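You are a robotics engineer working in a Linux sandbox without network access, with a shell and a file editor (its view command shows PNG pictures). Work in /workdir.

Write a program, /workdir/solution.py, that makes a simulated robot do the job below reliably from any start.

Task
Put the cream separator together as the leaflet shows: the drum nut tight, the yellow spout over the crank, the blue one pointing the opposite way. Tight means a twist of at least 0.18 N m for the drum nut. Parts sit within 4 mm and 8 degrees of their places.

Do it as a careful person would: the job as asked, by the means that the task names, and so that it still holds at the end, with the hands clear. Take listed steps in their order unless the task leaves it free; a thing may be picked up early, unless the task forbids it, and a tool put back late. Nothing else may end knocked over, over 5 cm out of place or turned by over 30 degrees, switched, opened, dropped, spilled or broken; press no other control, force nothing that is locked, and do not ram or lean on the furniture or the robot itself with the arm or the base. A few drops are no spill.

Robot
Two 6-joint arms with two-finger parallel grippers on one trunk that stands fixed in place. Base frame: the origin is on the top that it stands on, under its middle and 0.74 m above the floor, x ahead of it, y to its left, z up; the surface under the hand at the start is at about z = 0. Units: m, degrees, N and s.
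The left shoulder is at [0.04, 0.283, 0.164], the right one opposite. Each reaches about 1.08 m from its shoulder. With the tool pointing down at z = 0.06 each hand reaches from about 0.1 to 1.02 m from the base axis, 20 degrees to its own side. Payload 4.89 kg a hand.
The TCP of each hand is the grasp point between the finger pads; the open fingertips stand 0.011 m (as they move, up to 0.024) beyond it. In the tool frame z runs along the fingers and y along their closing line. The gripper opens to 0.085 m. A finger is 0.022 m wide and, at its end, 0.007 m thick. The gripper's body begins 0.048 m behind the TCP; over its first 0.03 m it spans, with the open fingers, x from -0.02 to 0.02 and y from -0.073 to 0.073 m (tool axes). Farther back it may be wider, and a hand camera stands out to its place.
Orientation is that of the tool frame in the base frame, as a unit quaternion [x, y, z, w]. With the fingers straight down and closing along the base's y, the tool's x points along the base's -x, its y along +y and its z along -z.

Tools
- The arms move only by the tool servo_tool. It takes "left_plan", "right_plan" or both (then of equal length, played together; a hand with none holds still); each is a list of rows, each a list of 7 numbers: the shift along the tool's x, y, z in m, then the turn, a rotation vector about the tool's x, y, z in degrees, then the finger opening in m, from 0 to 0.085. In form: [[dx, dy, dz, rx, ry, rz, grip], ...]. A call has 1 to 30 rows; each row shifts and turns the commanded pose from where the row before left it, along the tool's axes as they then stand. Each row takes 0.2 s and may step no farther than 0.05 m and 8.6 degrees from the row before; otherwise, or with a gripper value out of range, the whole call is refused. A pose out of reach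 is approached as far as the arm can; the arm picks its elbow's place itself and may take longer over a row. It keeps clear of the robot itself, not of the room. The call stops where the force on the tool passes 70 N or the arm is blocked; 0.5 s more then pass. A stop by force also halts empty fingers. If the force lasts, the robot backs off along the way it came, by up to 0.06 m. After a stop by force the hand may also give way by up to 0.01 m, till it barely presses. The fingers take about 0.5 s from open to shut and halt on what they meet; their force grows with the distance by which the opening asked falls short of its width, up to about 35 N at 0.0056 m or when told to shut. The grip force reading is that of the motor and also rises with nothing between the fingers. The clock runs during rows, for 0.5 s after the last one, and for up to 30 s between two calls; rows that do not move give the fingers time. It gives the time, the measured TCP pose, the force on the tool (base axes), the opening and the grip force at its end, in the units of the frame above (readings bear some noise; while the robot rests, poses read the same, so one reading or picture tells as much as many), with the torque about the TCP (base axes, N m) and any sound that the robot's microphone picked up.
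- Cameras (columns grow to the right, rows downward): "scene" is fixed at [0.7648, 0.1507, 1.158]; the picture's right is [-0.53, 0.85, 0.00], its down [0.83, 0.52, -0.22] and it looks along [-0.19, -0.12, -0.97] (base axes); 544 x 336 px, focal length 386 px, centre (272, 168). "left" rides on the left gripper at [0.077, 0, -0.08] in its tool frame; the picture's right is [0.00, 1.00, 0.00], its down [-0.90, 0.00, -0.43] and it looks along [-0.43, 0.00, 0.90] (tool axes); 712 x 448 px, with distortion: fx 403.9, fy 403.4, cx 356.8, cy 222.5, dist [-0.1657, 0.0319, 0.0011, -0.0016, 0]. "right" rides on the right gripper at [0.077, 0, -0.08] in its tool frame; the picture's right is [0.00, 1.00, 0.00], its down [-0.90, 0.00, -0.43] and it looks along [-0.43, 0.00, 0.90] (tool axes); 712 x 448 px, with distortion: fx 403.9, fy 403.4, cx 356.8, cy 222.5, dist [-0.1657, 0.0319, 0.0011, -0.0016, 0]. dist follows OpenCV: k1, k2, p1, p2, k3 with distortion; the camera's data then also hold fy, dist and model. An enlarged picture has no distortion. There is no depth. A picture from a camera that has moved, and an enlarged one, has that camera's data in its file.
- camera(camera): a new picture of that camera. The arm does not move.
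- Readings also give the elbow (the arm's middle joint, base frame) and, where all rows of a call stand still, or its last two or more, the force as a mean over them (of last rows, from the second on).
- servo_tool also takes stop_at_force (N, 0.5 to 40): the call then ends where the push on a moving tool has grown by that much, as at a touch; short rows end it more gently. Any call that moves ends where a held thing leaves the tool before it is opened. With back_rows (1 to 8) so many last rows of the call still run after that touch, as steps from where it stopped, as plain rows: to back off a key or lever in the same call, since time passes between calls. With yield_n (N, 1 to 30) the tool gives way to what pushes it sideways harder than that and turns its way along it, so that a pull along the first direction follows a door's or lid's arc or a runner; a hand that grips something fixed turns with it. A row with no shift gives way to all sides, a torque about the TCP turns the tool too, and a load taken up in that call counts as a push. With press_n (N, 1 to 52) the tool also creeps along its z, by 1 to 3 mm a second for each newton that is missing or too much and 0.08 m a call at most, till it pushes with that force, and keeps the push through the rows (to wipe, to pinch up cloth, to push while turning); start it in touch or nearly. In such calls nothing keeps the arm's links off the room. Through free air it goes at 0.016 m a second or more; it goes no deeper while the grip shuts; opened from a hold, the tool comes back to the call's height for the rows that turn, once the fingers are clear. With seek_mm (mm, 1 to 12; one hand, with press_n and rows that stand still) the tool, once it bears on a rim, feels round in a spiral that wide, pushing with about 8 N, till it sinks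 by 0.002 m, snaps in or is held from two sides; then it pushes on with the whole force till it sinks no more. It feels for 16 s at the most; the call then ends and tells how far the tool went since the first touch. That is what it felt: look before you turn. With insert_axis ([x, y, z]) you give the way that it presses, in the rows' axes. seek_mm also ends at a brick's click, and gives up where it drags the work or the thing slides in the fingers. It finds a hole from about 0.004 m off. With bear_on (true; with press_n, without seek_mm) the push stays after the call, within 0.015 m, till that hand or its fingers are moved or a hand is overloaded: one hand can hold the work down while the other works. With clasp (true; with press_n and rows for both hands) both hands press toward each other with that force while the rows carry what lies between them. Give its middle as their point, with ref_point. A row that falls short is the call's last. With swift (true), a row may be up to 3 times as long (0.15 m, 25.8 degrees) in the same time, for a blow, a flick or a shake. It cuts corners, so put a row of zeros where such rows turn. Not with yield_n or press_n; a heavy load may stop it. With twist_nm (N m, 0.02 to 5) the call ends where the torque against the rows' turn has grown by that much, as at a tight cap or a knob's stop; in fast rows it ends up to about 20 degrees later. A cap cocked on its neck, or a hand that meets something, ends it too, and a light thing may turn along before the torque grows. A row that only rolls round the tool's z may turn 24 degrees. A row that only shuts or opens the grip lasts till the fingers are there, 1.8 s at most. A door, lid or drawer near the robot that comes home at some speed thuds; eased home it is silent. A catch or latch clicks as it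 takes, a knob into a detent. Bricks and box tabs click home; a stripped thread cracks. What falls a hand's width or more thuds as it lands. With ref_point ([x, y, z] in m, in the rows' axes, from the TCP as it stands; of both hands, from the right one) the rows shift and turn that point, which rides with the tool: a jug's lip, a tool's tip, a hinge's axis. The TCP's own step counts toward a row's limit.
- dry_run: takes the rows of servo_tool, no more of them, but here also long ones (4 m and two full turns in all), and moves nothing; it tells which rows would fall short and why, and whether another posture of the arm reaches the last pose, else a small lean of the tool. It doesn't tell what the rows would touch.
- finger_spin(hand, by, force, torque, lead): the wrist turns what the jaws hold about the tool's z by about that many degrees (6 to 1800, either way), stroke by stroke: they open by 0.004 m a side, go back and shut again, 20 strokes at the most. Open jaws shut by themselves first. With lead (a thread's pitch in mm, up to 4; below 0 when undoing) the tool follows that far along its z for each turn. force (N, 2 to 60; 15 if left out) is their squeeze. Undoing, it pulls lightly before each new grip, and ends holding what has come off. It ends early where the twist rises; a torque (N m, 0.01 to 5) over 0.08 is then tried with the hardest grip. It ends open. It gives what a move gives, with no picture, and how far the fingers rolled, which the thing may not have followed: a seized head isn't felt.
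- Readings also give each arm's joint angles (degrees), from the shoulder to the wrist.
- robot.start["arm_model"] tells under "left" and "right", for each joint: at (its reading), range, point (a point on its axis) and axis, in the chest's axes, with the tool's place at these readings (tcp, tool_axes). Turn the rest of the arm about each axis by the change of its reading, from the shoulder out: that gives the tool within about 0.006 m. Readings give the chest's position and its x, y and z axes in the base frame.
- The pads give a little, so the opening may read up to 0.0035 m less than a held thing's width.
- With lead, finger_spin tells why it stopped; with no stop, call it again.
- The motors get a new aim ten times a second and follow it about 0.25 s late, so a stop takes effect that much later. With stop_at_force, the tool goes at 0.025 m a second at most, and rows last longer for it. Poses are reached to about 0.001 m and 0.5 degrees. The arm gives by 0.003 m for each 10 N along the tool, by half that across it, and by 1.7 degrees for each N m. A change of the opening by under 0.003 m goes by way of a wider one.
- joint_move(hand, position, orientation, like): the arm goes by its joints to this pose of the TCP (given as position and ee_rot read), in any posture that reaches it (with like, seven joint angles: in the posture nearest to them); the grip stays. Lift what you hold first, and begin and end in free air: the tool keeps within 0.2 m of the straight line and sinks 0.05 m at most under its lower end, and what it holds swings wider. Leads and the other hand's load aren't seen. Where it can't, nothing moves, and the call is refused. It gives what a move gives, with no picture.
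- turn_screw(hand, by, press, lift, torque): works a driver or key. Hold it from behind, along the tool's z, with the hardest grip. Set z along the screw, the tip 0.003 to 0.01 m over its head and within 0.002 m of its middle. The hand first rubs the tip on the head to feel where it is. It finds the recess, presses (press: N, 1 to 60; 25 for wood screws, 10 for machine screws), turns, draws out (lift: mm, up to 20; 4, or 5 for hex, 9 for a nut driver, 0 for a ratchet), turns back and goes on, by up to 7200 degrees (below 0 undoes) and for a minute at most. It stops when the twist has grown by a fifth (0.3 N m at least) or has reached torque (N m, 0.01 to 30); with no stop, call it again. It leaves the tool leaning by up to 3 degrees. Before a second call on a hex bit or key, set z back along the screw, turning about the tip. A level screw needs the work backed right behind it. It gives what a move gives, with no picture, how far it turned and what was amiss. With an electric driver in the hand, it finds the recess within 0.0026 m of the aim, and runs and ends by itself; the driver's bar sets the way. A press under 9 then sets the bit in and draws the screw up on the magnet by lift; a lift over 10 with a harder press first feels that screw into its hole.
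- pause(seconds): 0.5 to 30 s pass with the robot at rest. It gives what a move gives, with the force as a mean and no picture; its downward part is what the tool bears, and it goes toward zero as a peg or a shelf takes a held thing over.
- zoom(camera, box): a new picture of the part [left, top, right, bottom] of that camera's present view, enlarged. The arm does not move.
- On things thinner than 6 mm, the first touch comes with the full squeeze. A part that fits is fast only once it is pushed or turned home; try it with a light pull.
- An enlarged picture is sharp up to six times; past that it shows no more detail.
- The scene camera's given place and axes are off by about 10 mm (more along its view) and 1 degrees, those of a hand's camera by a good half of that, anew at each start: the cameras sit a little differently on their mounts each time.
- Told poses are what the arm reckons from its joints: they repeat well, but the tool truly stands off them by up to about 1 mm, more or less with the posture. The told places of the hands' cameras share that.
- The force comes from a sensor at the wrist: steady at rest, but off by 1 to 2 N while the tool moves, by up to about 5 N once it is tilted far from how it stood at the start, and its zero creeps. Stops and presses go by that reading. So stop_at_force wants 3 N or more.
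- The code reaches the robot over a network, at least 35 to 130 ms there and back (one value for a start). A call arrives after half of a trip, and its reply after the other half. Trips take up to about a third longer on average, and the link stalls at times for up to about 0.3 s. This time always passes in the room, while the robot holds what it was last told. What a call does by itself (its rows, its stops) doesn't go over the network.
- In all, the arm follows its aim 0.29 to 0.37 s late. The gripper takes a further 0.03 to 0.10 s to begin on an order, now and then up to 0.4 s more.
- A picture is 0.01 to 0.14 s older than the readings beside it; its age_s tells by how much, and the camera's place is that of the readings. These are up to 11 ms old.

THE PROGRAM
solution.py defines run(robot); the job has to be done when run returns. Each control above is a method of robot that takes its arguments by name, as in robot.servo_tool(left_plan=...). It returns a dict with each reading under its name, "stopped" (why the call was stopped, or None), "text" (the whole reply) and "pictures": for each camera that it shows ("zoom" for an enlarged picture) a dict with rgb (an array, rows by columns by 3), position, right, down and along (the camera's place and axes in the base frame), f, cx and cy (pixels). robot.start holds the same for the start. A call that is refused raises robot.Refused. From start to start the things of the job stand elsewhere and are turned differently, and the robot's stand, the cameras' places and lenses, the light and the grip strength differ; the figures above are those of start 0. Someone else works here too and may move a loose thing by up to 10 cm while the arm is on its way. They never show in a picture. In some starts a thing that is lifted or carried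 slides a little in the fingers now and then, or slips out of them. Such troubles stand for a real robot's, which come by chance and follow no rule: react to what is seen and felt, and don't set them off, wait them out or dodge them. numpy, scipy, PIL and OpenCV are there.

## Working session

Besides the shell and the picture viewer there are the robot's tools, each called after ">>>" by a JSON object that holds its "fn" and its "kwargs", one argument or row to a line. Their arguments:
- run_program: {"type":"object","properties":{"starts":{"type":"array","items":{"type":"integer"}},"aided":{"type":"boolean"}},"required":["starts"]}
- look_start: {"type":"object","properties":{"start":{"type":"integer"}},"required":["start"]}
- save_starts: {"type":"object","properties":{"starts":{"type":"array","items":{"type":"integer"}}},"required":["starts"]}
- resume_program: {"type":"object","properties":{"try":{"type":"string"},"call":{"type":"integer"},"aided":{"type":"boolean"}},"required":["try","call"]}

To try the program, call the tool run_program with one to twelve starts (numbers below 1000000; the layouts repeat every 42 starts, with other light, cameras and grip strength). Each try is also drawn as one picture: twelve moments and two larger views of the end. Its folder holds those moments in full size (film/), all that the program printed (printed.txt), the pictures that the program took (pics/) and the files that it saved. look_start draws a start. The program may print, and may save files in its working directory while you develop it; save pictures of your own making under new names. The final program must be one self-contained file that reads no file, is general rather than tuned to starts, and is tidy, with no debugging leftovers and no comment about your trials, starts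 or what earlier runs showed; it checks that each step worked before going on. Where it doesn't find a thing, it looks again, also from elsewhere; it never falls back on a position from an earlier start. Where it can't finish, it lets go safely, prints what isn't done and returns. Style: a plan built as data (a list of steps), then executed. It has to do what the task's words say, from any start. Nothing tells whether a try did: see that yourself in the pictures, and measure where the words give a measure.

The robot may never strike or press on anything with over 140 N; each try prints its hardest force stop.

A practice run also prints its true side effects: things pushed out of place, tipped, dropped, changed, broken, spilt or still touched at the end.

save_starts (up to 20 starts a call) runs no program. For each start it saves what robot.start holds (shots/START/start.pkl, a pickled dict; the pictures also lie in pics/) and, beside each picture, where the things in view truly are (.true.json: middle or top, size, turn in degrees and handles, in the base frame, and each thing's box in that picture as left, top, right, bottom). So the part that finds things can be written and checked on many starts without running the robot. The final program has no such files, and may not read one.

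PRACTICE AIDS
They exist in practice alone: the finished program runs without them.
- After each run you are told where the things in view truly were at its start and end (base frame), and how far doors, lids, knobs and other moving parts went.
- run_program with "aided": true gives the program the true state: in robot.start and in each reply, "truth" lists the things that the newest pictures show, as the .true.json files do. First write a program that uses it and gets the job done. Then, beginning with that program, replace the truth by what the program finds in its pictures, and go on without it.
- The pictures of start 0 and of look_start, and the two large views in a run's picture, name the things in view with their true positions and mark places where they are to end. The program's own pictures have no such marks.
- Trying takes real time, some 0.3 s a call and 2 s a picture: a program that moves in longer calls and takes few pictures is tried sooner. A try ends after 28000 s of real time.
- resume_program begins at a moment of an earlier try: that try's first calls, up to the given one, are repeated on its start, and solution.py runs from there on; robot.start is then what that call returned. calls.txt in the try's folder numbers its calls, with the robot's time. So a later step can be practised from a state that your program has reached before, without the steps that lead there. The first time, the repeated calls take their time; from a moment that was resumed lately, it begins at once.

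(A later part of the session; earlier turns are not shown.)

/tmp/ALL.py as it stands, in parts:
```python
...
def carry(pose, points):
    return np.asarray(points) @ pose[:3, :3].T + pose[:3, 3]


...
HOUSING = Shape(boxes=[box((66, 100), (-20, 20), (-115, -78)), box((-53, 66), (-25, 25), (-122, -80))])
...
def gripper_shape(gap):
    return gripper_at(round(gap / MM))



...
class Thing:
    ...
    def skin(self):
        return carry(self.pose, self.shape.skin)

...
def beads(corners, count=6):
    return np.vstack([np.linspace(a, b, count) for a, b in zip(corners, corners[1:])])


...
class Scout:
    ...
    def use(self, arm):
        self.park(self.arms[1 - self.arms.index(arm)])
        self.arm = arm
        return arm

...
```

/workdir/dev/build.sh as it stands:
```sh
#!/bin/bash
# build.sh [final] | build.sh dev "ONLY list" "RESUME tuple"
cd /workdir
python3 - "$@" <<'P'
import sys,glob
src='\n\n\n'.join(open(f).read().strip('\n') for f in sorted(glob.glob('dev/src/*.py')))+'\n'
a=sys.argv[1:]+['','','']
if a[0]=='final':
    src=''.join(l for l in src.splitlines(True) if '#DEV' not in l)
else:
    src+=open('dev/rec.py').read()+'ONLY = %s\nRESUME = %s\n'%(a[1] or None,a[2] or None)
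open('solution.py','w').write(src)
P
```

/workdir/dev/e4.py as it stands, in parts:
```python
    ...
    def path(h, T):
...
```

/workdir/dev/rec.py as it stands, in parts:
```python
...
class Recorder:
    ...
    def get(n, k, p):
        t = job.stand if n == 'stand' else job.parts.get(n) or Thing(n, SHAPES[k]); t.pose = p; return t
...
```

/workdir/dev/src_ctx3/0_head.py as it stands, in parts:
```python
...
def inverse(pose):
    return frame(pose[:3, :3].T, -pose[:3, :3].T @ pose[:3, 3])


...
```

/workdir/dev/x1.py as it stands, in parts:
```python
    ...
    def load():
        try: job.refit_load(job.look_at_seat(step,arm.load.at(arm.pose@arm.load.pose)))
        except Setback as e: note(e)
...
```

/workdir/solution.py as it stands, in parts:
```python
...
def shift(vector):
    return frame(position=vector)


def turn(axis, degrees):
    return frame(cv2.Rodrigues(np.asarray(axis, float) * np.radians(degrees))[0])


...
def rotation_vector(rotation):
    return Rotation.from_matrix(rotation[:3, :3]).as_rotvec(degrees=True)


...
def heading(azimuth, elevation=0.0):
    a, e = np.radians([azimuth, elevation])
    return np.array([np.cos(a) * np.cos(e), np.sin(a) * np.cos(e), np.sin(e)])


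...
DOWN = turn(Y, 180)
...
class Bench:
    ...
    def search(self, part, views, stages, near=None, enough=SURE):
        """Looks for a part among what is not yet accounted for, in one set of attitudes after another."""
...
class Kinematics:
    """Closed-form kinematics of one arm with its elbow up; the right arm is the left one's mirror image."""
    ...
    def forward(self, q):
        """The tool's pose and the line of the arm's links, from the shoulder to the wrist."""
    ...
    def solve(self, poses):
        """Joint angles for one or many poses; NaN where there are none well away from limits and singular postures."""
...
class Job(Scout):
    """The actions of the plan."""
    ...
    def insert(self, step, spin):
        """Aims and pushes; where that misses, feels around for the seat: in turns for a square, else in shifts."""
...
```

View /tmp/a.png

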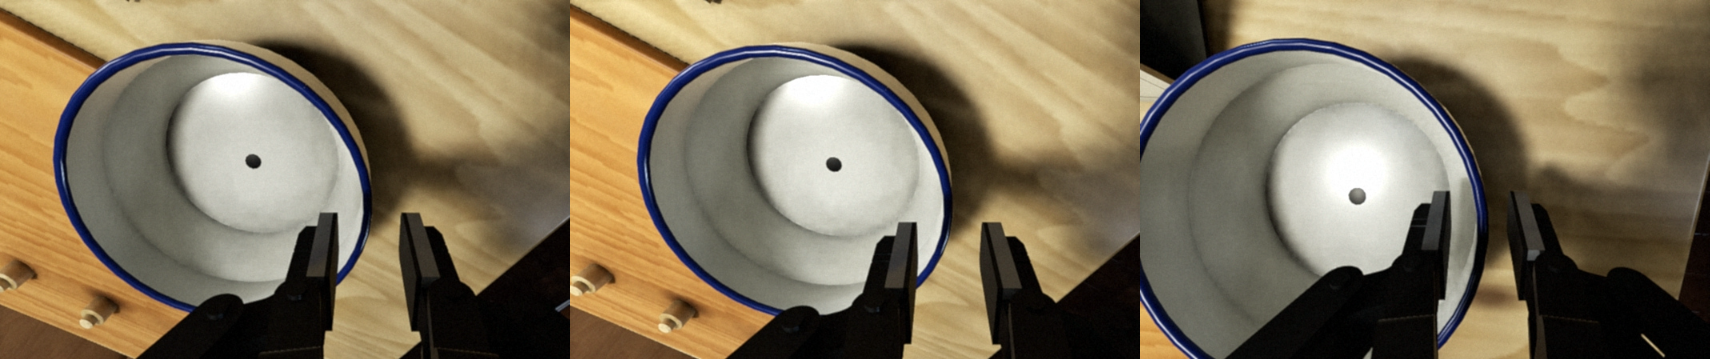

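```bash
cd /workdir; cat > /tmp/q.py <<'P'
import pickle,cv2,numpy as np
L=pickle.load(open('runs/027_start21/log.pkl','rb'))
for i in (228,230,231,233,246,248,261):
    n,kw,r=L[i]
    p=np.array(kw.get('left_plan'))
    print(i,n,len(p),p.sum(0).round(4),r['left_joint angles'],r['left_position'],r['left_ee_rot'],r['left_elbow'])
print(L[231][2]['text'])
print(L[0][2]['arm_model']['left'])
P
python3 /tmp/q.py
```

```text
228 servo_tool 12 [  0.1909  -0.0952   0.2619   5.8055  -7.6567 -28.9806   0.2928] [-32.0, -50.1, 0.0, 151.6, 107.0, 82.0, -2.4] [0.3025, 0.3735, 0.1299] [-0.25, 0.964, -0.053, 0.067] [-0.213, 0.242, 0.4371]
230 servo_tool 5 [ 0.0011 -0.0004  0.0155  0.1125  0.1988  0.0806  0.122 ] [-31.1, -48.1, 0.0, 153.5, 110.8, 82.0, -2.0] [0.3039, 0.3714, 0.1145] [-0.246, 0.966, -0.053, 0.065] [-0.2071, 0.251, 0.448]
231 servo_tool 14 [-3.000e-04 -1.000e-04  4.490e-02  1.519e-01 -6.230e-02 -4.061e-01
  3.416e-01] [-30.8, -47.2, 0.0, 154.5, 112.8, 82.0, -1.8] [0.3046, 0.3708, 0.1074] [-0.246, 0.966, -0.053, 0.065] [-0.204, 0.254, 0.4531]
233 servo_tool 11 [-6.000e-04 -2.000e-04  3.770e-02  1.480e-01 -8.230e-02 -4.061e-01
  2.684e-01] [-30.8, -47.2, 0.0, 154.4, 112.7, 82.0, -1.7] [0.3046, 0.3708, 0.1075] [-0.246, 0.966, -0.053, 0.065] [-0.204, 0.254, 0.4531]
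246 servo_tool 14 [-0.0005  0.0004  0.0456 -0.0874  0.1951  0.0254  0.3416] [-31.6, -48.7, 0.0, 154.0, 110.9, 81.5, -2.4] [0.3041, 0.3712, 0.1129] [-0.248, 0.965, -0.056, 0.069] [-0.2079, 0.2458, 0.444]
248 servo_tool 13 [-4.000e-04  1.000e-04  4.340e-02 -2.890e-01  2.415e-01  2.570e-02
  3.172e-01] [-31.6, -48.8, 0.0, 154.0, 110.9, 81.6, -2.4] [0.3041, 0.3712, 0.113] [-0.248, 0.965, -0.056, 0.069] [-0.2079, 0.2458, 0.444]
261 servo_tool 14 [ 2.000e-04  2.000e-04  4.470e-02  4.093e-01 -2.068e-01 -1.189e-01
  3.416e-01] [-20.0, -13.7, 0.0, 142.5, 116.9, 88.8, -18.5] [0.3452, 0.3761, 0.0741] [-0.014, 0.994, -0.043, -0.094] [-0.0319, 0.3791, 0.577]
time_s: 672.0
left_position: [0.3046, 0.3708, 0.1074]
left_ee_rot: [-0.246, 0.966, -0.053, 0.065]
left_contact_force: [-0.1, -0.3, 1.1]
left_wrist_torque: [0.05, 0.02, 0.01]
left_finger_gap: 0.0244
left_grasp_force: 0.1
left_joint angles: [-30.8, -47.2, 0.0, 154.5, 112.8, 82.0, -1.8]
left_elbow: [-0.204, 0.254, 0.4531]
left hand out of reach, approached as far as the arm can: row 2 (row 2: the arm would meet the robot's body; short by 0.003 m and 0.0 degrees)
right_position: [0.4498, -0.5202, 0.399]
right_ee_rot: [-0.002, 1.0, 0.002, -0.002]
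right_contact_force: [-0.1, -0.4, 0.4]
right_wrist_torque: [0.05, -0.04, -0.04]
right_finger_gap: 0.0852
right_grasp_force: 0.1
right_joint angles: [-33.9, -14.4, 0.0, 94.7, 80.0, 89.9, -34.1]
right_elbow: [-0.024, -0.3549, 0.576]
left joints allow a turn about the tool's z of: [170.0, -170.0]
chest position: [0.0, 0.0, 0.164]
chest axes: [[1.0, 0.0, 0.0], [0.0, 1.0, 0.0], [0.0, 0.0, 1.0]]
{'at': [4.3, 8.68, 0.0, 83.4, 92.09, 89.99, 4.32], 'range': [[-170.0, 170.0], [-95.0, 112.0], [0.0, 0.0], [2.0, 164.0], [-66.0, 273.0], [-170.0, 170.0], [-175.0, 175.0]], 'point': [[0.06, 0.42, 0.0], [0.0496, 0.2824, 0.0], [0.0496, 0.2824, 0.0], [0.1235, 0.4082, 0.4202], [0.5141, 0.3788, 0.4059], [0.5046, 0.2522, 0.4059], [0.6043, 0.2447, 0.306]], 'axis': [[0.0, 0.0, -1.0], [0.075, 0.9972, 0.0], [0.0, 0.0, 0.0], [0.075, 0.9972, 0.0], [-0.075, -0.9972, 0.0], [0.9972, -0.075, 0.0002], [-0.0002, 0.0002, 1.0]], 'slides': [False, False, False, False, False, False, False], 'tcp': [0.6043, 0.2446, 0.1639], 'tool_axes': [[-1.0, -0.0004, -0.0002], [-0.0004, 1.0, -0.0002], [0.0002, -0.0002, -1.0]]}
```

```bash
cd /workdir; grep -h "TEXT" runs/0[12]*/notes.txt | cut -d' ' -f3- | sed 's/[0-9.]\+/N/g' | cut -c1-140 | sort | uniq -c | sort -rn | head; cat > /tmp/q.py <<'P'
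import pickle,glob,numpy as np,re
for f in sorted(glob.glob('runs/0[12]*/log.pkl')):
    try: L=pickle.load(open(f,'rb'))
    except Exception as e: continue
    mx=0
    for i,(n,kw,r) in enumerate(L):
        t=r.get('text','')
        for h in ('left','right'):
            if f'{h}_joint angles' in r: mx=max(mx,r[f'{h}_joint angles'][3])
        for l in t.split('\n'):
            if 'out of reach' in l: h=l.split()[0]; print(f,i,r[f'{h}_joint angles'],r[f'{h}_position'],l[52:150])
    print(f,mx) if mx>148 else 0
P
python3 /tmp/q.py; cat dev/src/0_head.py; sed -n 1,75p dev/src/3_bench.py
```

```text
     27 TEXT heard: thud
     10 Ns TEXT heard: thud
      2 Ns TEXT the right upper arm leant on something, up to N N
      2 Ns TEXT stops so far: N
      2 Ns TEXT hardest press of base, trunk or arm so far: N N
      1 TEXT the right upper arm leant on something, up to N N
      1 Ns TEXT the right tool went since the first touch: [N, N, N]
      1 Ns TEXT the right tool went since the first touch: [N, N, -N]
runs/010_start4/log.pkl 158.6
runs/011_start16/log.pkl 3 [84.4, -6.6, 0.0, 108.5, 105.5, 125.0, -7.8] [0.1087, -0.0246, 0.3145]  can: row 8 (row 8: the arm would meet the robot's body; short by 0.007 m and 1.0 degrees)
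runs/013_start8/log.pkl 33 [86.7, -2.2, 0.0, 97.8, 94.3, 119.9, 2.8] [0.0741, -0.0491, 0.3386]  can: row 4 (row 4: the arm would meet the robot's body; short by 0.013 m and 0.0 degrees)
runs/013_start8/log.pkl 40 [86.8, -2.3, 0.0, 97.6, 94.1, 119.8, 2.7] [0.0728, -0.0487, 0.34]  can: row 3 (row 3: the arm would meet the robot's body; short by 0.006 m and 0.0 degrees)
runs/013_start8/log.pkl 47 [86.8, -2.0, 0.0, 97.2, 93.7, 119.8, 3.0] [0.0729, -0.0501, 0.3415]  can: row 4 (row 4: the arm would meet the robot's body; short by 0.009 m and 0.0 degrees)
runs/013_start8/log.pkl 54 [86.7, -2.4, 0.0, 97.4, 93.8, 119.6, 2.6] [0.0725, -0.0482, 0.3412]  can: row 3 (row 3: the arm would meet the robot's body; short by 0.006 m and 0.0 degrees)
runs/016_start1/log.pkl 149.3
runs/016_start6/log.pkl 150.3
runs/017_start1/log.pkl 159.1
runs/018_start14/log.pkl 159.0
runs/018_start7/log.pkl 155 [84.6, -14.4, 0.0, 113.9, 102.3, 119.6, -6.0] [0.0823, -0.0294, 0.3058] m can: row 5 (row 5: the arm would meet the robot's body; short by 0.005 m and 0.0 degrees)
runs/018_start7/log.pkl 158.8
runs/021_start1/log.pkl 153.9
runs/022_start12/log.pkl 157.2
runs/022_start5/log.pkl 151.9
runs/023_start17/log.pkl 154.8
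runs/026_start46/log.pkl 158.9
runs/027_start20/log.pkl 156.3
runs/027_start21/log.pkl 231 [-30.8, -47.2, 0.0, 154.5, 112.8, 82.0, -1.8] [0.3046, 0.3708, 0.1074]  can: row 2 (row 2: the arm would meet the robot's body; short by 0.003 m and 0.0 degrees)
runs/027_start21/log.pkl 233 [-30.8, -47.2, 0.0, 154.4, 112.7, 82.0, -1.7] [0.3046, 0.3708, 0.1075]  can: row 1 (row 1: the arm would meet the robot's body; short by 0.004 m and 0.0 degrees)
runs/027_start21/log.pkl 246 [-31.6, -48.7, 0.0, 154.0, 110.9, 81.5, -2.4] [0.3041, 0.3712, 0.1129]  can: row 1 (row 1: the arm would meet the robot's body; short by 0.003 m and 0.0 degrees)
runs/027_start21/log.pkl 248 [-31.6, -48.8, 0.0, 154.0, 110.9, 81.6, -2.4] [0.3041, 0.3712, 0.113]  can: row 1 (row 1: the arm would meet the robot's body; short by 0.005 m and 0.0 degrees)
runs/027_start21/log.pkl 154.5
runs/027_start23/log.pkl 149.9
"""Puts the cream separator together in the order of its leaflet.

Parts are found by fitting their outlines to pictures from the hand cameras, whose mounts are
first calibrated on the stand. Moves are checked against a model of the room before they run.
Part drawings are in millimetres; everything else is in metres, degrees and newtons.
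"""
from contextlib import contextmanager, suppress
from copy import copy
from dataclasses import dataclass, field, replace
from functools import lru_cache, partial
from heapq import heappop, heappush
from itertools import islice, product, takewhile

import cv2
import numpy as np
from numpy.linalg import inv as inverse
from scipy.spatial.transform import Rotation

MM = 0.001
X, Y, Z = np.eye(3)
HANDS = ("left", "right")


class Setback(Exception):
    """An attempt did not work; the message says what was seen or felt."""


class NoHold(Setback):
    """A part lies so that no hand can take it."""


# ---------------------------------------------------------------- frames

def unit(v):
    return v / np.maximum(np.linalg.norm(v, axis=-1, keepdims=True), 1e-12)


def frame(rotation=np.eye(3), position=(0, 0, 0)):
    pose = np.eye(4)
    pose[:3, :3], pose[:3, 3] = rotation, position
    return pose


def shift(vector):
    return frame(position=vector)


def turn(axis, degrees):
    return frame(cv2.Rodrigues(np.asarray(axis, float) * np.radians(degrees))[0])


def turn_about(point, axis, degrees):
    return shift(point) @ turn(axis, degrees) @ shift(-np.asarray(point))


def carry(pose, points):
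    return np.asarray(points) @ pose[:3, :3].T + pose[:3, 3]


def rotation_vector(rotation):
    return Rotation.from_matrix(rotation[:3, :3]).as_rotvec(degrees=True)


def angle_between(a, b):
    return float(np.degrees(np.arccos(np.clip(unit(a) @ unit(b), -1, 1))))


def tilt_of(pose):
    return angle_between(pose[:3, 2], Z)


def heading(azimuth, elevation=0.0):
    a, e = np.radians([azimuth, elevation])
    return np.array([np.cos(a) * np.cos(e), np.sin(a) * np.cos(e), np.sin(e)])


def upright_turn(axis):
    """The smallest turn that brings an axis to the vertical."""
    return turn(unit(np.cross(axis, Z)), angle_between(axis, Z))


def between(a, b, share):
    pose = a @ turn(rotation_vector(inverse(a) @ b), share)
    pose[:3, 3] = a[:3, 3] + share * (b[:3, 3] - a[:3, 3])
    return pose


DOWN = turn(Y, 180)


# ---------------------------------------------------------------- the bench and what lies on it

CERTAIN, SURE, FAINT = 0.5, 0.3, 0.15
TILE = 0.08
BERTH = 7 * MM


def tipped(*angles):
    return [turn(X, angle) for angle in angles]


# How a part may lie: the usual ways, and those after a fall. The crank can stand propped on its hub and the end of
# its arm. A part that is let go on an edge of its foot topples onto that foot.
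UPRIGHT, ON_ITS_SIDE, PROPPED = tipped(0), tipped(90), [turn(Y, 25.6)]
TOPPLING = [turn(Y, angle) for angle in (-62, -48, -32, 32, 48, 62)]
FALLEN = {"drum base": tipped(50, 90) + [turn(X, 112) @ turn(Z, roll) for roll in (0, 30, 60)],
          "disc": tipped(141, 180), "hood": tipped(90, 127, 180), "nut": tipped(90),
          "float": tipped(90, 124, 180), "chamber": tipped(90, 180), "bowl": tipped(66, 90, 180), "spout": tipped(180),
          "crank": tipped(-90) + PROPPED + [turn(Y, angle) for angle in (-137.3, -90, 90)]}


def usual_for(part):
    return ON_ITS_SIDE if part.kind == "crank" else UPRIGHT


def askew(part):
    """How a part may lie when it leans on something."""
    if part.kind != "crank":
        return tipped(*range(12, 180, 13))
    return [turn(axis, 16) @ attitude for axis in (X, -X, Y, -Y) for attitude in ON_ITS_SIDE + FALLEN["crank"]]


def is_round(thing):
    return thing.kind not in ("spout", "crank")


def tint_fits(thing, views):
    """Whether the pictures show the part's colour, for those parts that have one."""
    body = thing.shape.skin[np.hypot(*thing.shape.skin[:, :2].T) < 57 * MM]
    colours = np.vstack([view.colours(carry(thing.pose, body)) for view in views])
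    red, green, blue = np.median(colours, axis=0) if len(colours) else np.zeros(3)
    return {"blue spout": blue > 0.9 * red, "yellow spout": blue < 0.65 * red,
            "float": green < 0.66 * red, "crank": red < 0.55}.get(thing.name, True)


class Bench:
    """What is known to be where: the board, the growing separator and the loose parts."""

    def __init__(self):
        self.board = Thing("board", BOARD, shift([0.55, 0, 0]))
        self.leaflet = Thing("leaflet", LEAFLET)
        self.fixtures, self.tower, self.loose = [self.leaflet], [], []

    def things(self, but=None):
        return [t for t in (*self.fixtures, *self.tower, *self.loose) if t is not but and t.pose is not None]

    def named(self, name):
        return next(thing for thing in self.tower if thing.name == name)

    def inset(self, points):
        """How far points lie within the board's edge."""
        return (BOARD_HALF - np.abs(carry(inverse(self.board.pose), points)[..., :2])).min(-1)

    def clearance(self, points, but=None, reach=0.04):
        """How far the nearest of the points is from the table and all on it; anything beyond the reach is as good.
        What stands out of the separator shifts at the lightest touch and gets a wider berth."""
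        low, high = points.min(0), points.max(0)
        least = min(reach, low[2])
        for thing in (self.board, *self.things(but)):
            berth = BERTH * (thing in self.tower and thing.kind in ("spout", "bowl"))
            middle, half = thing.middle, np.abs(thing.pose[:3, :3]) @ thing.shape.half + max(least, 0) + berth
            if (middle - half < high).all() and (middle + half > low).all():
                least = (thing.distance(points[(np.abs(points - middle) < half).all(1)]) - berth).min(initial=least)
        return least
```

```bash
cd /workdir; cp -r dev/src dev/src_ctx9a; dev/build.sh final; cat >> solution.py <<'P'


def run(robot):
    import pickle, time
    job = Job(robot); rng = np.random.default_rng(1); out = []
    t0 = time.time()
    while len(out) < 1500 and time.time() - t0 < 900:
        arm = job.arms[int(rng.random() < .25)]; K = arm.kinematics
        p = np.array([rng.uniform(.12, .85), arm.side * rng.uniform(-.22, .68), rng.uniform(.01, .42)])
        lean = rng.choice([rng.uniform(0, 25), rng.uniform(0, 60), rng.uniform(0, 110)])
        pose = shift(p) @ turn(heading(rng.uniform(0, 360)), lean) @ turn(Z, rng.uniform(0, 360)) @ DOWN
        q = K.solve(pose)
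        if np.isnan(q[0]): continue
        if q[2] < 135 and abs(q[0]) < 60 and rng.random() < .8: continue
        q0 = K.solve(arm.pose)
        qs = [q0 + s * (q - q0) for s in np.linspace(0, 1, 25)[1:]]
        poses = [K.forward(a)[0] for a in qs]
        steps = [inverse(a) @ b for a, b in zip([arm.pose, *poses], poses)]
        gap = float(rng.choice([0.02, 0.06]))
        rows = [[*s[:3, 3].tolist(), *rotation_vector(s).tolist(), gap] for s in steps]
        try: r = robot.dry_run(**{arm.hand + '_plan': rows})['text']
        except robot.Refused as e: r = 'REFUSED ' + str(e)
        out.append((arm.hand, qs, poses, gap, r))
    pickle.dump(out, open('dry.pkl', 'wb'))
    print(len(out), time.time() - t0)
    for o in out[:8]: print(o[1][-1].round(), o[4][:400])
P
```

```text
(no output)
```

>>> {"fn": "run_program", "kwargs": {
  "starts": [43],
  "aided": true
}}

```text
start 43: the program ran to its end; ended at 68 s after 1500 calls; force stops 0; side effects: none; picture: runs/028_start43/film.png
truly, at the start (base frame, m): separator stand middle [0.431, -0.034, 0.071], turned -90.0 degrees; drum base middle [0.481, 0.097, 0.055], turned 156.0 degrees; cone disc middle [0.596, 0.081, 0.028], turned 90.0 degrees; cone disc middle [0.596, 0.161, 0.028], turned 90.0 degrees; cone disc middle [0.597, 0.241, 0.028], turned 90.0 degrees; cone disc middle [0.597, 0.321, 0.028], turned 90.0 degrees; drum hood middle [0.383, 0.142, 0.036], turned -26.0 degrees; skim milk spout middle [0.419, -0.258, 0.033], turned -90.0 degrees; cream spout middle [0.518, -0.354, 0.033], turned 90.0 degrees; float chamber middle [0.659, -0.201, 0.042], turned 10.0 degrees; milk float middle [0.633, -0.457, 0.028], turned -72.0 degrees; separator milk bowl middle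 [0.413, 0.308, 0.046], turned 180.0 degrees; separator crank middle [0.626, -0.055, 0.023], turned 90.0 degrees; drum nut middle [0.605, -0.379, 0.021], turned 63.0 degrees; cream separator leaflet middle [0.213, -0.14, 0.133], turned 91.0 degrees; separator board middle [0.52, -0.054, 0.019], turned 90.0 degrees
truly, at the end (base frame, m): separator stand middle [0.431, -0.034, 0.071], turned -90.0 degrees; drum base middle [0.481, 0.097, 0.055], turned 156.0 degrees; cone disc middle [0.596, 0.081, 0.028], turned 90.0 degrees; cone disc middle [0.596, 0.161, 0.028], turned 90.0 degrees; cone disc middle [0.597, 0.241, 0.028], turned 90.0 degrees; cone disc middle [0.597, 0.321, 0.028], turned 90.0 degrees; drum hood middle [0.383, 0.142, 0.036], turned -26.0 degrees; skim milk spout middle [0.419, -0.258, 0.033], turned -90.0 degrees; cream spout middle [0.518, -0.354, 0.033], turned 90.0 degrees; float chamber middle [0.659, -0.201, 0.042], turned 10.0 degrees; milk float middle [0.633, -0.457, 0.028], turned -72.0 degrees; separator milk bowl middle [0.413, 0.308, 0.046], turned 180.0 degrees; separator crank middle [0.626, -0.055, 0.023], turned 90.0 degrees; drum nut middle [0.605, -0.379, 0.021], turned 63.0 degrees; cream separator leaflet middle [0.213, -0.14, 0.133], turned 91.0 degrees; separator board middle [0.52, -0.054, 0.019], turned 90.0 degrees
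1500 300.92487812042236
[  -8.   66.   39.   17.  133. -152.] every row is in reach
[  63.  -11.  125.  117.   91. -142.] every row is in reach
[  9.  14. 143. 179.  63.   4.] every row is in reach
[ 16.  35.  47.  77.  78. 122.] every row is in reach
[ 28. -22. 154. 152.  84. -81.] every row is in reach
[-76.  -0. 137. 113.  50.  52.] every row is in reach
[-71.  -3. 135.  79.  65. 136.] every row is in reach
[ 60.   7. 139. 173.  84. 135.] every row is in reach
```

```bash
cd /workdir; cat > /tmp/q.py <<'P'
import pickle,re,numpy as np,collections
np.set_printoptions(precision=3,suppress=True,linewidth=200)
D=pickle.load(open('runs/028_start43/dry.pkl','rb'))
c=collections.Counter(re.sub(r'[0-9.]+','N',o[4])[:130] for o in D)
for k,v in c.most_common(12): print(v,k)
bad=[o for o in D if 'every row' not in o[4]]
print(len(bad)); print(bad[0][4])
P
python3 /tmp/q.py
```

```text
1317 every row is in reach
17 left hand would fall short: row N, N, N, N, N, N, N, N, N, N, N, N, N (row N: the arm would meet the other arm; short by N m and N
11 left hand would fall short: row N, N (row N: the arm would meet the robot's body; short by N m and N degrees; no clear posture rea
11 left hand would fall short: row N (row N: the arm would meet the robot's body; short by N m and N degrees; no clear posture reache
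11 left hand would fall short: row N, N, N, N, N, N, N, N, N, N, N, N (row N: the arm would meet the other arm; short by N m and N de
10 left hand would fall short: row N, N, N, N, N, N, N, N, N, N, N (row N: the arm would meet the other arm; short by N m and N degre
9 left hand would fall short: row N, N, N, N, N, N, N, N, N, N, N, N, N, N, N (row N: the arm would meet the other arm; short by N m
7 left hand would fall short: row N, N, N, N, N, N (row N: the arm would meet the other arm; short by N m and N degrees; another pos
6 right hand would fall short: row N, N (row N: the arm would meet the robot's body; short by N m and N degrees; no clear posture re
6 left hand would fall short: row N, N, N, N, N, N, N, N, N, N, N, N, N, N (row N: the arm would meet the other arm; short by N m an
5 left hand would fall short: row N, N, N, N, N (row N: the arm would meet the robot's body; short by N m and N degrees; no clear po
5 left hand would fall short: row N, N, N (row N: the arm would meet the robot's body; short by N m and N degrees; no clear posture 
183
left hand would fall short: row 23, 24 (row 23: the arm would meet the robot's body; short by 0.006 m and 4.0 degrees; no clear posture reaches the last pose from here; it does with the tool turned by [-6.0, 10.0, -9.0] degrees about the base axes)
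```

```bash
cd /workdir; dev/build.sh final; cp solution.py /tmp/sol_final.py; cat > /tmp/q.py <<'P'
import pickle,re,numpy as np,collections,sys
sys.path.insert(0,'/tmp'); import sol_final as S
np.set_printoptions(precision=3,suppress=True,linewidth=200)
D=pickle.load(open('runs/028_start43/dry.pkl','rb'))
st=pickle.load(open('runs/027_start21/log.pkl','rb'))[0][2]
K=S.Kinematics('left',st['arm_model']['left'],np.array(st['chest position']))
good=[];bad=[]
for h,qs,poses,gap,t in D:
    if 'every row' in t: good+=[(q,gap) for q in qs[::-3]]; continue
    rows=[int(a) for a in re.search(r'short: row ([0-9, ]+) \(',t).group(1).split(',')]
    why=re.search(r'\(row \d+: ([^;]+);',t).group(1)
    if 'other arm' in why: continue
    bad.append((qs[rows[0]-1],gap,why,qs[max(rows[0]-2,0)]))
print(collections.Counter(b[2] for b in bad))
for q,gap,why,qp in sorted(bad,key=lambda b:b[0][2]):
    T,l=K.forward(q); print(q.round(),gap,T[:3,3],T[:3,2].round(1),'wr',l[-1],'bend',l[3],why[14:])
pickle.dump((good,bad),open('/tmp/gb.pkl','wb'))
P
python3 /tmp/q.py
```

```text
Counter({"the arm would meet the robot's body": 57})
[ 22.  72.  27.  -5. 122. -76.] 0.06 [0.585 0.2   0.186] [-0.6  0.8  0.2] wr [0.72  0.005 0.138] bend [0.79  0.113 0.236] meet the robot's body
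[ -5.  21.  75.  52. 154. -97.] 0.02 [0.593 0.548 0.367] [-0.4  0.9 -0.3] wr [0.685 0.337 0.443] bend [0.603 0.458 0.513] meet the robot's body
[ -9.  30.  77. 131. 147.  43.] 0.02 [0.771 0.604 0.331] [ 0.1  0.9 -0.5] wr [0.752 0.396 0.453] bend [0.641 0.506 0.414] meet the robot's body
[  80.   21.   97.   87.  149. -113.] 0.02 [ 0.222 -0.081  0.224] [ 0.8  0.4 -0.4] wr [ 0.028 -0.179  0.332] bend [ 0.139 -0.072  0.382] meet the robot's body
[ 68.  11. 103.  -7. 144. 155.] 0.06 [0.217 0.2   0.41 ] [0.6 0.8 0.3] wr [0.084 0.012 0.338] bend [0.22  0.013 0.424] meet the robot's body
[ 60.  23. 105. 229. 152.  28.] 0.02 [ 0.41  -0.033  0.432] [1.  0.  0.1] wr [ 0.169 -0.041  0.411] bend [0.288 0.005 0.313] meet the robot's body
[  82.   11.  109.  142.  126. -158.] 0.06 [ 0.15  -0.16   0.245] [ 0.6 -0.2 -0.7] wr [-0.002 -0.106  0.426] bend [0.111 0.003 0.388] meet the robot's body
[  55.   18.  110.  190.  150. -110.] 0.02 [ 0.459 -0.026  0.36 ] [ 1.   0.1 -0.2] wr [ 0.225 -0.055  0.417] bend [0.304 0.055 0.328] meet the robot's body
[  72.    1.  111.  131.  148. -132.] 0.06 [ 0.285 -0.039  0.355] [ 0.9  0.1 -0.5] wr [ 0.076 -0.063  0.475] bend [0.168 0.066 0.442] meet the robot's body
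[ 80.  25. 111. 154. 139. -53.] 0.02 [ 0.209 -0.157  0.142] [ 0.8 -0.1 -0.6] wr [ 0.021 -0.142  0.293] bend [ 0.13  -0.027  0.264] meet the robot's body
[  79.   32.  112.  255.  131. -112.] 0.02 [ 0.196 -0.158  0.364] [ 0.8 -0.6  0.3] wr [ 0.008 -0.019  0.299] bend [ 0.14  -0.03   0.205] meet the robot's body
[ 74.  38. 114.  33. 138. 145.] 0.02 [0.177 0.185 0.142] [0.5 0.8 0.3] wr [ 0.046 -0.003  0.066] bend [ 0.181 -0.012  0.154] meet the robot's body
[ 74.  19. 114.  29. 156. -51.] 0.06 [0.23  0.152 0.225] [0.8 0.6 0.1] wr [ 0.044 -0.     0.201] bend [0.173 0.012 0.298] meet the robot's body
[ 64.  -8. 119. -12. 158. -32.] 0.06 [0.218 0.3   0.411] [0.7 0.7 0.2] wr [0.048 0.134 0.363] bend [0.185 0.141 0.447] meet the robot's body
[  67.   23.  121.  129.  151. -103.] 0.02 [0.312 0.026 0.102] [ 0.8  0.5 -0.5] wr [ 0.128 -0.084  0.214] bend [0.207 0.054 0.24 ] meet the robot's body
[ 54.  25. 123. -10. 138. -18.] 0.02 [0.236 0.258 0.328] [0.5 0.6 0.6] wr [0.124 0.105 0.177] bend [0.282 0.105 0.213] meet the robot's body
[ 61.  35. 125. 253. 159.  96.] 0.02 [0.361 0.063 0.246] [1.  0.1 0. ] wr [0.121 0.031 0.241] bend [0.235 0.088 0.141] meet the robot's body
[-100.    1.  127.   43.   93.   63.] 0.06 [0.163 0.525 0.226] [ 0.1 -1.  -0.1] wr [0.133 0.764 0.249] bend [0.01  0.732 0.349] meet the robot's body
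[ 47.  13. 128. 201. 152. -98.] 0.06 [0.456 0.117 0.3  ] [ 0.9  0.3 -0.2] wr [0.234 0.042 0.358] bend [0.291 0.166 0.272] meet the robot's body
[-142.  -35.  128.   44.   82.  -64.] 0.06 [0.139 0.573 0.257] [ 0.7 -0.4 -0.6] wr [-0.027  0.658  0.412] bend [-0.054  0.518  0.488] meet the robot's body
[-27.  -2. 129.  50.  78. -29.] 0.02 [0.22  0.294 0.204] [-0.8 -0.6 -0.2] wr [0.404 0.442 0.256] bend [0.328 0.546 0.354] meet the robot's body
[-72.  -4. 130.  46.  85.  53.] 0.02 [0.229 0.438 0.218] [-0.2 -1.  -0.2] wr [0.281 0.67  0.262] bend [0.154 0.691 0.36 ] meet the robot's body
[ -76.  -39.  130.   53.   97. -118.] 0.06 [0.175 0.444 0.235] [-0.3 -0.6 -0.8] wr [0.24  0.582 0.423] bend [0.097 0.537 0.485] meet the robot's body
[ 64.  33. 131.  73. 129. -25.] 0.02 [0.145 0.289 0.046] [0.2 1.  0. ] wr [0.087 0.054 0.045] bend [0.202 0.109 0.145] meet the robot's body
[-76. -14. 131.  55.  94. 139.] 0.06 [0.193 0.467 0.198] [-0.3 -0.8 -0.5] wr [0.26  0.671 0.311] bend [0.125 0.656 0.399] meet the robot's body
[ 74.  -6. 132. 122. 150.  84.] 0.02 [0.236 0.09  0.237] [ 0.8  0.3 -0.5] wr [0.035 0.025 0.356] bend [0.129 0.156 0.361] meet the robot's body
[-26.  11. 133.  90. 150.  58.] 0.06 [0.275 0.607 0.114] [-0.7  0.6 -0.3] wr [0.452 0.46  0.186] bend [0.344 0.548 0.266] meet the robot's body
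[-98. -33. 133.  67.  88. -97.] 0.02 [0.185 0.546 0.194] [ 0.1 -0.5 -0.8] wr [0.159 0.675 0.398] bend [0.045 0.574 0.452] meet the robot's body
[ 40.  25. 133. 153. 155. -93.] 0.06 [0.433 0.218 0.075] [ 0.6  0.7 -0.4] wr [0.299 0.045 0.178] bend [0.304 0.206 0.186] meet the robot's body
[-110.  -32.  134.   65.   95.  -98.] 0.02 [0.135 0.548 0.193] [ 0.1 -0.6 -0.8] wr [0.104 0.689 0.388] bend [0.012 0.57  0.447] meet the robot's body
[-120.   -4.  134.   63.   76. -147.] 0.06 [0.179 0.599 0.151] [ 0.6 -0.7 -0.4] wr [0.021 0.757 0.244] bend [-0.069  0.66   0.336] meet the robot's body
[-64. -21. 134.  70.  88. 116.] 0.06 [0.238 0.463 0.162] [-0.3 -0.6 -0.7] wr [0.302 0.614 0.34 ] bend [0.156 0.603 0.408] meet the robot's body
[-22. -29. 135.  71.  85.  84.] 0.02 [0.22 0.32 0.17] [-0.5 -0.3 -0.8] wr [0.344 0.392 0.364] bend [0.221 0.479 0.423] meet the robot's body
[ 66.  21. 136.  59. 131. -34.] 0.02 [0.128 0.326 0.127] [0.3 0.9 0.1] wr [0.054 0.097 0.101] bend [0.176 0.135 0.2  ] meet the robot's body
[-98. -28. 136.  68.  90.  45.] 0.02 [0.179 0.532 0.169] [ 0.1 -0.6 -0.8] wr [0.16  0.684 0.356] bend [0.044 0.591 0.419] meet the robot's body
[-57. -15. 139.  65.  77. 130.] 0.06 [0.254 0.368 0.149] [-0.3 -0.8 -0.5] wr [0.318 0.569 0.268] bend [0.184 0.596 0.354] meet the robot's body
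[ -87.  -18.  139.   79.   80. -107.] 0.06 [0.242 0.526 0.121] [ 0.1 -0.7 -0.7] wr [0.208 0.689 0.296] bend [0.077 0.622 0.364] meet the robot's body
[ -90.  -25.  140.   59.   59. -139.] 0.02 [0.32  0.477 0.186] [ 0.5 -0.7 -0.5] wr [0.195 0.65  0.3  ] bend [0.068 0.595 0.384] meet the robot's body
[ -97.  -44.  140.   80.   93. -125.] 0.02 [0.167 0.556 0.167] [-0.  -0.3 -1. ] wr [0.171 0.622 0.399] bend [0.056 0.512 0.427] meet the robot's body
[ -48.   -4.  142.   30.   37. -133.] 0.02 [0.345 0.248 0.247] [ 0.2 -1.   0.2] wr [0.297 0.481 0.204] bend [0.223 0.588 0.299] meet the robot's body
[ -86.  -42.  142.   81.   94. -134.] 0.06 [0.187 0.528 0.151] [-0.1 -0.3 -0.9] wr [0.209 0.607 0.379] bend [0.075 0.523 0.412] meet the robot's body
[ -59.  -30.  142.   75.   99. -152.] 0.06 [0.186 0.443 0.134] [-0.4 -0.4 -0.8] wr [0.294 0.546 0.324] bend [0.144 0.545 0.385] meet the robot's body
[  7.  -7. 142.  83.  79.  38.] 0.02 [0.136 0.229 0.084] [-0.8 -0.1 -0.6] wr [0.327 0.253 0.23 ] bend [0.281 0.387 0.309] meet the robot's body
[ 61.  -8. 143. 121. 148.  56.] 0.02 [0.259 0.208 0.157] [ 0.7  0.5 -0.5] wr [0.096 0.08  0.282] bend [0.16  0.226 0.307] meet the robot's body
[-26. -24. 146.  92.  91. -73.] 0.06 [0.229 0.36  0.086] [-0.5 -0.2 -0.9] wr [0.339 0.408 0.296] bend [0.205 0.484 0.346] meet the robot's body
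[-141.   -2.  147.   66.   63.   90.] 0.06 [0.199 0.622 0.129] [ 1.  -0.2 -0.2] wr [-0.034  0.67   0.17 ] bend [-0.1    0.56   0.268] meet the robot's body
[ -62.  -52.  147.   89.  103. -107.] 0.06 [0.191 0.499 0.144] [-0.2  0.  -1. ] wr [0.251 0.495 0.379] bend [0.092 0.466 0.389] meet the robot's body
[ -24.  -48.  148.   91.   75. -141.] 0.06 [0.258 0.294 0.132] [-0.  -0.3 -1. ] wr [0.269 0.365 0.363] bend [0.128 0.442 0.38 ] meet the robot's body
[ 28.  43. 149. -51.  60. 108.] 0.02 [0.25  0.031 0.274] [ 0.5 -0.8  0.4] wr [0.14  0.225 0.18 ] bend [0.24  0.316 0.091] meet the robot's body
[ -27.  -49.  150.   89.  100. -146.] 0.02 [0.2   0.389 0.113] [-0.3  0.1 -1. ] wr [0.263 0.373 0.346] bend [0.119 0.442 0.367] meet the robot's body
[-102.  -35.  152.   98.   86.  -64.] 0.02 [0.18  0.572 0.077] [ 0.1 -0.3 -0.9] wr [0.149 0.644 0.306] bend [0.045 0.525 0.338] meet the robot's body
[-77. -39. 155. 113.  96.  16.] 0.02 [0.202 0.562 0.077] [-0.1 -0.  -1. ] wr [0.232 0.57  0.317] bend [0.086 0.501 0.323] meet the robot's body
[-49. -28. 155. 104. 113. 135.] 0.06 [0.165 0.479 0.057] [-0.5 -0.  -0.8] wr [0.294 0.484 0.262] bend [0.138 0.499 0.302] meet the robot's body
[-74. -18. 157. 110.  89.  76.] 0.02 [0.219 0.476 0.014] [-0.1 -0.5 -0.9] wr [0.246 0.589 0.225] bend [0.1   0.539 0.274] meet the robot's body
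[-88. -44. 158. 109.  92. 113.] 0.02 [0.188 0.558 0.062] [-0.  -0.1 -1. ] wr [0.199 0.579 0.303] bend [0.069 0.484 0.312] meet the robot's body
[-62. -24. 160. 138.  82.  73.] 0.02 [0.308 0.53  0.039] [ 0.1 -0.  -1. ] wr [0.272 0.535 0.278] bend [0.113 0.506 0.273] meet the robot's body
[-89. -24. 160. 125. 101. -34.] 0.02 [0.151 0.574 0.02 ] [-0.2 -0.2 -1. ] wr [0.196 0.617 0.254] bend [0.068 0.52  0.272] meet the robot's body
```

```bash
cd /workdir; cat > /tmp/q.py <<'P'
import pickle,re,numpy as np,collections,sys
sys.path.insert(0,'/tmp'); import sol_final as S
from sol_final import *
np.set_printoptions(precision=3,suppress=True,linewidth=200)
st=pickle.load(open('runs/027_start21/log.pkl','rb'))[0][2]
K=S.Kinematics('left',st['arm_model']['left'],np.array(st['chest position']))
good,bad=pickle.load(open('/tmp/gb.pkl','rb'))
bad=[(b[0],b[1]) for b in bad]+[(np.array([-30.8,-47.2,154.7,112.8,82,-1.8]),.024),(np.array([-31.6,-48.7,154.2,110.9,81.5,-2.4]),.024),(np.array([84.4,-6.6,108.5,105.5,125,-7.8]),.085),(np.array([86.7,-2.2,97.8,94.3,119.9,2.8]),.085)]
def seg(P,a,b):
    t=np.clip((P-a)@(b-a)/((b-a)@(b-a)),0,1); return np.linalg.norm(P-a-t[:,None]*(b-a),axis=1).min()
def feats(q,gap):
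    T,l=K.forward(q)
    hand=carry(T,np.vstack([gripper_shape(gap).skin[::5],HOUSING.skin[::2]]))
    wr=beads([l[3],l[4],l[5],carry(T,-.125*Z)])
    B=K.base
    return np.array([seg(hand,B*[1,1,0],B),seg(hand,B,l[0]),seg(hand,l[0],l[1]),seg(hand,l[2],l[3]),seg(hand,l[3],l[4]),seg(hand,0*Z,.5*Z),seg(wr,0*Z,.5*Z),seg(wr,B*[1,1,0],B),seg(wr,l[0],l[1])])
G=np.array([feats(*g) for g in good]);Bd=np.array([feats(*b) for b in bad])
print('hand-col, hand-sh, hand-upper, hand-fore, hand-wr1, hand-trunk, wr-trunk, wr-col, wr-upper')
print(len(G)); print(np.percentile(G,[0,.05,.2,1,5],axis=0))
for b,f in sorted(zip(bad,Bd),key=lambda b:b[0][0][2]): print(b[0].round(),f, np.flatnonzero(f<np.percentile(G,.5,axis=0)))
pickle.dump((G,Bd,good,bad),open('/tmp/gb2.pkl','wb'))
P
python3 /tmp/q.py
```

```text
hand-col, hand-sh, hand-upper, hand-fore, hand-wr1, hand-trunk, wr-trunk, wr-col, wr-upper
10536
[[0.077 0.078 0.062 0.016 0.016 0.013 0.013 0.149 0.137]
 [0.104 0.087 0.085 0.028 0.032 0.044 0.032 0.153 0.141]
 [0.135 0.105 0.104 0.043 0.05  0.064 0.066 0.167 0.153]
 [0.179 0.146 0.144 0.072 0.072 0.114 0.12  0.209 0.189]
 [0.249 0.217 0.213 0.108 0.106 0.201 0.221 0.287 0.255]]
[ 22.  72.  27.  -5. 122. -76.] [0.544 0.544 0.209 0.023 0.085 0.595 0.662 0.676 0.307] [3]
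[ -5.  21.  75.  52. 154. -97.] [0.557 0.557 0.399 0.062 0.062 0.72  0.697 0.629 0.392] []
[ -9.  30.  77. 131. 147.  43.] [0.665 0.662 0.488 0.085 0.085 0.848 0.763 0.638 0.392] []
[  80.   21.   97.   87.  149. -113.] [0.491 0.491 0.428 0.069 0.069 0.124 0.095 0.544 0.389] [6]
[ 87.  -2.  98.  94. 120.   3.] [0.446 0.44  0.385 0.112 0.101 0.003 0.056 0.538 0.388] [5 6]
[ 68.  11. 103.  -7. 144. 155.] [0.28  0.279 0.21  0.03  0.071 0.173 0.084 0.39  0.299] [3 6]
[ 60.  23. 105. 229. 152.  28.] [0.532 0.532 0.343 0.075 0.071 0.283 0.174 0.496 0.323] []
[ 84.  -7. 108. 106. 125.  -8.] [0.402 0.399 0.371 0.09  0.086 0.004 0.026 0.478 0.372] [5 6]
[  82.   11.  109.  142.  126. -158.] [0.521 0.517 0.464 0.111 0.104 0.104 0.015 0.476 0.371] [6]
[  55.   18.  110.  190.  150. -110.] [0.527 0.527 0.402 0.068 0.068 0.336 0.2   0.469 0.368] []
[  72.    1.  111.  131.  148. -132.] [0.479 0.479 0.445 0.071 0.071 0.155 0.053 0.463 0.366] [6]
[ 80.  25. 111. 154. 139. -53.] [0.491 0.491 0.432 0.045 0.045 0.152 0.048 0.463 0.366] [3 4 6]
[  79.   32.  112.  255.  131. -112.] [0.476 0.476 0.305 0.069 0.102 0.126 0.021 0.459 0.284] [6]
[ 74.  38. 114.  33. 138. 145.] [0.234 0.24  0.221 0.081 0.081 0.133 0.046 0.336 0.313] [6]
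[ 74.  19. 114.  29. 156. -51.] [0.287 0.287 0.272 0.028 0.028 0.151 0.044 0.358 0.337] [3 4 6]
[ 64.  -8. 119. -12. 158. -32.] [0.248 0.248 0.212 0.005 0.016 0.237 0.112 0.31  0.268] [3 4]
[  67.   23.  121.  129.  151. -103.] [0.397 0.397 0.397 0.066 0.066 0.181 0.091 0.402 0.335] [6]
[ 54.  25. 123. -10. 138. -18.] [0.22  0.219 0.161 0.001 0.05  0.239 0.162 0.282 0.222] [3 4]
[ 61.  35. 125. 253. 159.  96.] [0.371 0.371 0.275 0.017 0.064 0.244 0.125 0.376 0.258] [3]
[-100.    1.  127.   43.   93.   63.] [0.144 0.073 0.067 0.163 0.136 0.519 0.665 0.256 0.208] [0 1 2]
[ 47.  13. 128. 201. 152. -98.] [0.417 0.417 0.351 0.066 0.066 0.345 0.214 0.36  0.309] []
[-142.  -35.  128.   44.   82.  -64.] [0.158 0.067 0.061 0.142 0.135 0.51  0.521 0.262 0.202] [0 1 2]
[-27.  -2. 129.  50.  78. -29.] [0.16  0.077 0.072 0.152 0.126 0.339 0.486 0.269 0.21 ] [1 2]
[-72.  -4. 130.  46.  85.  53.] [0.157 0.061 0.047 0.184 0.132 0.466 0.614 0.251 0.196] [0 1 2]
[ -76.  -39.  130.   53.   97. -118.] [0.112 0.07  0.071 0.161 0.136 0.438 0.545 0.244 0.207] [0 1 2]
[ 64.  33. 131.  73. 129. -25.] [0.127 0.163 0.192 0.064 0.064 0.195 0.103 0.258 0.286] [0]
[-76. -14. 131.  55.  94. 139.] [0.11  0.065 0.056 0.154 0.126 0.476 0.616 0.244 0.205] [0 1 2]
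[ 74.  -6. 132. 122. 150.  84.] [0.309 0.309 0.339 0.073 0.073 0.104 0.043 0.337 0.293] [6]
[-26.  11. 133.  90. 150.  58.] [0.216 0.214 0.236 0.076 0.076 0.547 0.589 0.326 0.287] []
[-98. -33. 133.  67.  88. -97.] [0.156 0.082 0.082 0.163 0.141 0.533 0.575 0.26  0.22 ] [0 1 2]
[ 40.  25. 133. 153. 155. -93.] [0.342 0.349 0.365 0.063 0.063 0.354 0.248 0.325 0.285] []
[-110.  -32.  134.   65.   95.  -98.] [0.126 0.069 0.072 0.152 0.141 0.526 0.57  0.246 0.212] [0 1 2]
[-120.   -4.  134.   63.   76. -147.] [0.157 0.07  0.07  0.201 0.127 0.576 0.663 0.265 0.211] [0 1 2]
[-64. -21. 134.  70.  88. 116.] [0.167 0.077 0.077 0.163 0.133 0.48  0.605 0.259 0.219] [1 2]
[-22. -29. 135.  71.  85.  84.] [0.161 0.083 0.083 0.169 0.141 0.356 0.451 0.256 0.212] [1 2]
[ 66.  21. 136.  59. 131. -34.] [0.088 0.094 0.137 0.059 0.059 0.225 0.103 0.214 0.226] [0 1 4]
[-98. -28. 136.  68.  90.  45.] [0.128 0.068 0.069 0.181 0.129 0.525 0.593 0.242 0.202] [0 1 2]
[-57. -15. 139.  65.  77. 130.] [0.159 0.073 0.073 0.183 0.131 0.417 0.552 0.237 0.176] [0 1 2]
[ -87.  -18.  139.   79.   80. -107.] [0.161 0.086 0.086 0.181 0.139 0.537 0.627 0.256 0.205] [1 2]
[ -90.  -25.  140.   59.   59. -139.] [0.186 0.078 0.076 0.223 0.129 0.523 0.599 0.257 0.177] [1 2]
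[ -97.  -44.  140.   80.   93. -125.] [0.125 0.085 0.092 0.172 0.133 0.525 0.515 0.236 0.199] [0 1 2]
[ -48.   -4.  142.   30.   37. -133.] [0.194 0.074 0.068 0.241 0.13  0.382 0.488 0.248 0.167] [1 2 8]
[ -86.  -42.  142.   81.   94. -134.] [0.112 0.08  0.091 0.175 0.13  0.504 0.528 0.229 0.191] [0 1 2]
[ -59.  -30.  142.   75.   99. -152.] [0.086 0.062 0.091 0.165 0.126 0.457 0.541 0.209 0.175] [0 1 2]
[  7.  -7. 142.  83.  79.  38.] [0.153 0.087 0.087 0.198 0.127 0.232 0.337 0.25  0.196] [0 1 2]
[ 61.  -8. 143. 121. 148.  56.] [0.211 0.208 0.225 0.079 0.079 0.201 0.125 0.261 0.235] []
[-26. -24. 146.  92.  91. -73.] [0.132 0.08  0.08  0.141 0.133 0.371 0.453 0.231 0.19 ] [0 1 2]
[-141.   -2.  147.   66.   63.   90.] [0.171 0.065 0.065 0.202 0.142 0.594 0.568 0.227 0.139] [1 2 8]
[ -62.  -52.  147.   89.  103. -107.] [0.093 0.062 0.083 0.144 0.138 0.462 0.456 0.206 0.178] [0 1 2]
[ -24.  -48.  148.   91.   75. -141.] [0.155 0.075 0.075 0.202 0.128 0.356 0.372 0.227 0.176] [0 1 2]
[ 28.  43. 149. -51.  60. 108.] [0.322 0.253 0.11  0.141 0.139 0.132 0.234 0.207 0.107] [2 8]
[ -27.  -49.  150.   89.  100. -146.] [0.088 0.069 0.083 0.164 0.127 0.39  0.373 0.19  0.155] [0 1 2 8]
[-102.  -35.  152.   98.   86.  -64.] [0.11  0.082 0.082 0.149 0.133 0.531 0.527 0.204 0.166] [0 1 2 8]
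[-32. -49. 154. 111.  82.  -2.] [0.153 0.076 0.076 0.175 0.128 0.375 0.382 0.185 0.171] [0 1 2]
[-31. -47. 155. 113.  82.  -2.] [0.154 0.078 0.078 0.175 0.128 0.376 0.383 0.182 0.168] [0 1 2 7 8]
[-77. -39. 155. 113.  96.  16.] [0.144 0.074 0.075 0.163 0.124 0.504 0.508 0.18  0.166] [0 1 2 7 8]
[-49. -28. 155. 104. 113. 135.] [0.087 0.081 0.09  0.123 0.112 0.44  0.476 0.177 0.163] [0 1 2 7 8]
[-74. -18. 157. 110.  89.  76.] [0.122 0.084 0.084 0.166 0.14  0.482 0.546 0.167 0.154] [0 1 2 7 8]
[-88. -44. 158. 109.  92. 113.] [0.137 0.08  0.08  0.155 0.131 0.527 0.489 0.161 0.149] [0 1 2 7 8]
[-62. -24. 160. 138.  82.  73.] [0.189 0.151 0.151 0.179 0.139 0.534 0.501 0.149 0.137] [7 8]
[-89. -24. 160. 125. 101. -34.] [0.102 0.085 0.108 0.121 0.116 0.514 0.524 0.147 0.135] [0 1 2 7 8]
```

```bash
cd /workdir; cat > /tmp/q.py <<'P'
import pickle,re,numpy as np,glob
np.set_printoptions(precision=3,suppress=True,linewidth=200)
G,B,good,bad=pickle.load(open('/tmp/gb2.pkl','rb'))
Q=np.array([g[0] for g in good]); Qb=np.array([b[0] for b in bad])
import matplotlib; matplotlib.use('Agg'); import matplotlib.pyplot as plt
f,a=plt.subplots(1,3,figsize=(18,6))
ok=(B[:,1]>.095)&(B[:,6]>.135)&(B[:,7]>.152)
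a[0].plot(Q[:,5],Q[:,4],'g.',ms=3); a[0].plot(Qb[ok,5],Qb[ok,4],'rx'); a[0].set_xlabel('spin'); a[0].set_ylabel('roll')
a[1].plot(Q[:,3],Q[:,4],'g.',ms=3); a[1].plot(Qb[ok,3],Qb[ok,4],'rx'); a[1].set_xlabel('pitch')
a[2].plot(G[:,3],G[:,6],'g.',ms=3); a[2].plot(B[:,3],B[:,6],'rx'); a[2].set_xlabel('hand-fore'); a[2].set_ylabel('wr-trunk')
plt.tight_layout(); plt.savefig('/tmp/a.png',dpi=80)
for f in sorted(glob.glob('runs/02[1-7]*/log.pkl')):
    L=pickle.load(open(f,'rb')); q=np.array([r[f'{h}_joint angles'] for n,kw,r in L for h in ('left','right') if f'{h}_joint angles' in r])
    print(f[5:17],q[:,5].min(),q[:,5].max(),end=' | ')
P
python3 /tmp/q.py
```

```text
Traceback (most recent call last):
  File "/tmp/q.py", line 5, in <module>
    import matplotlib; matplotlib.use('Agg'); import matplotlib.pyplot as plt
    ^^^^^^^^^^^^^^^^^
ModuleNotFoundError: No module named 'matplotlib'
```

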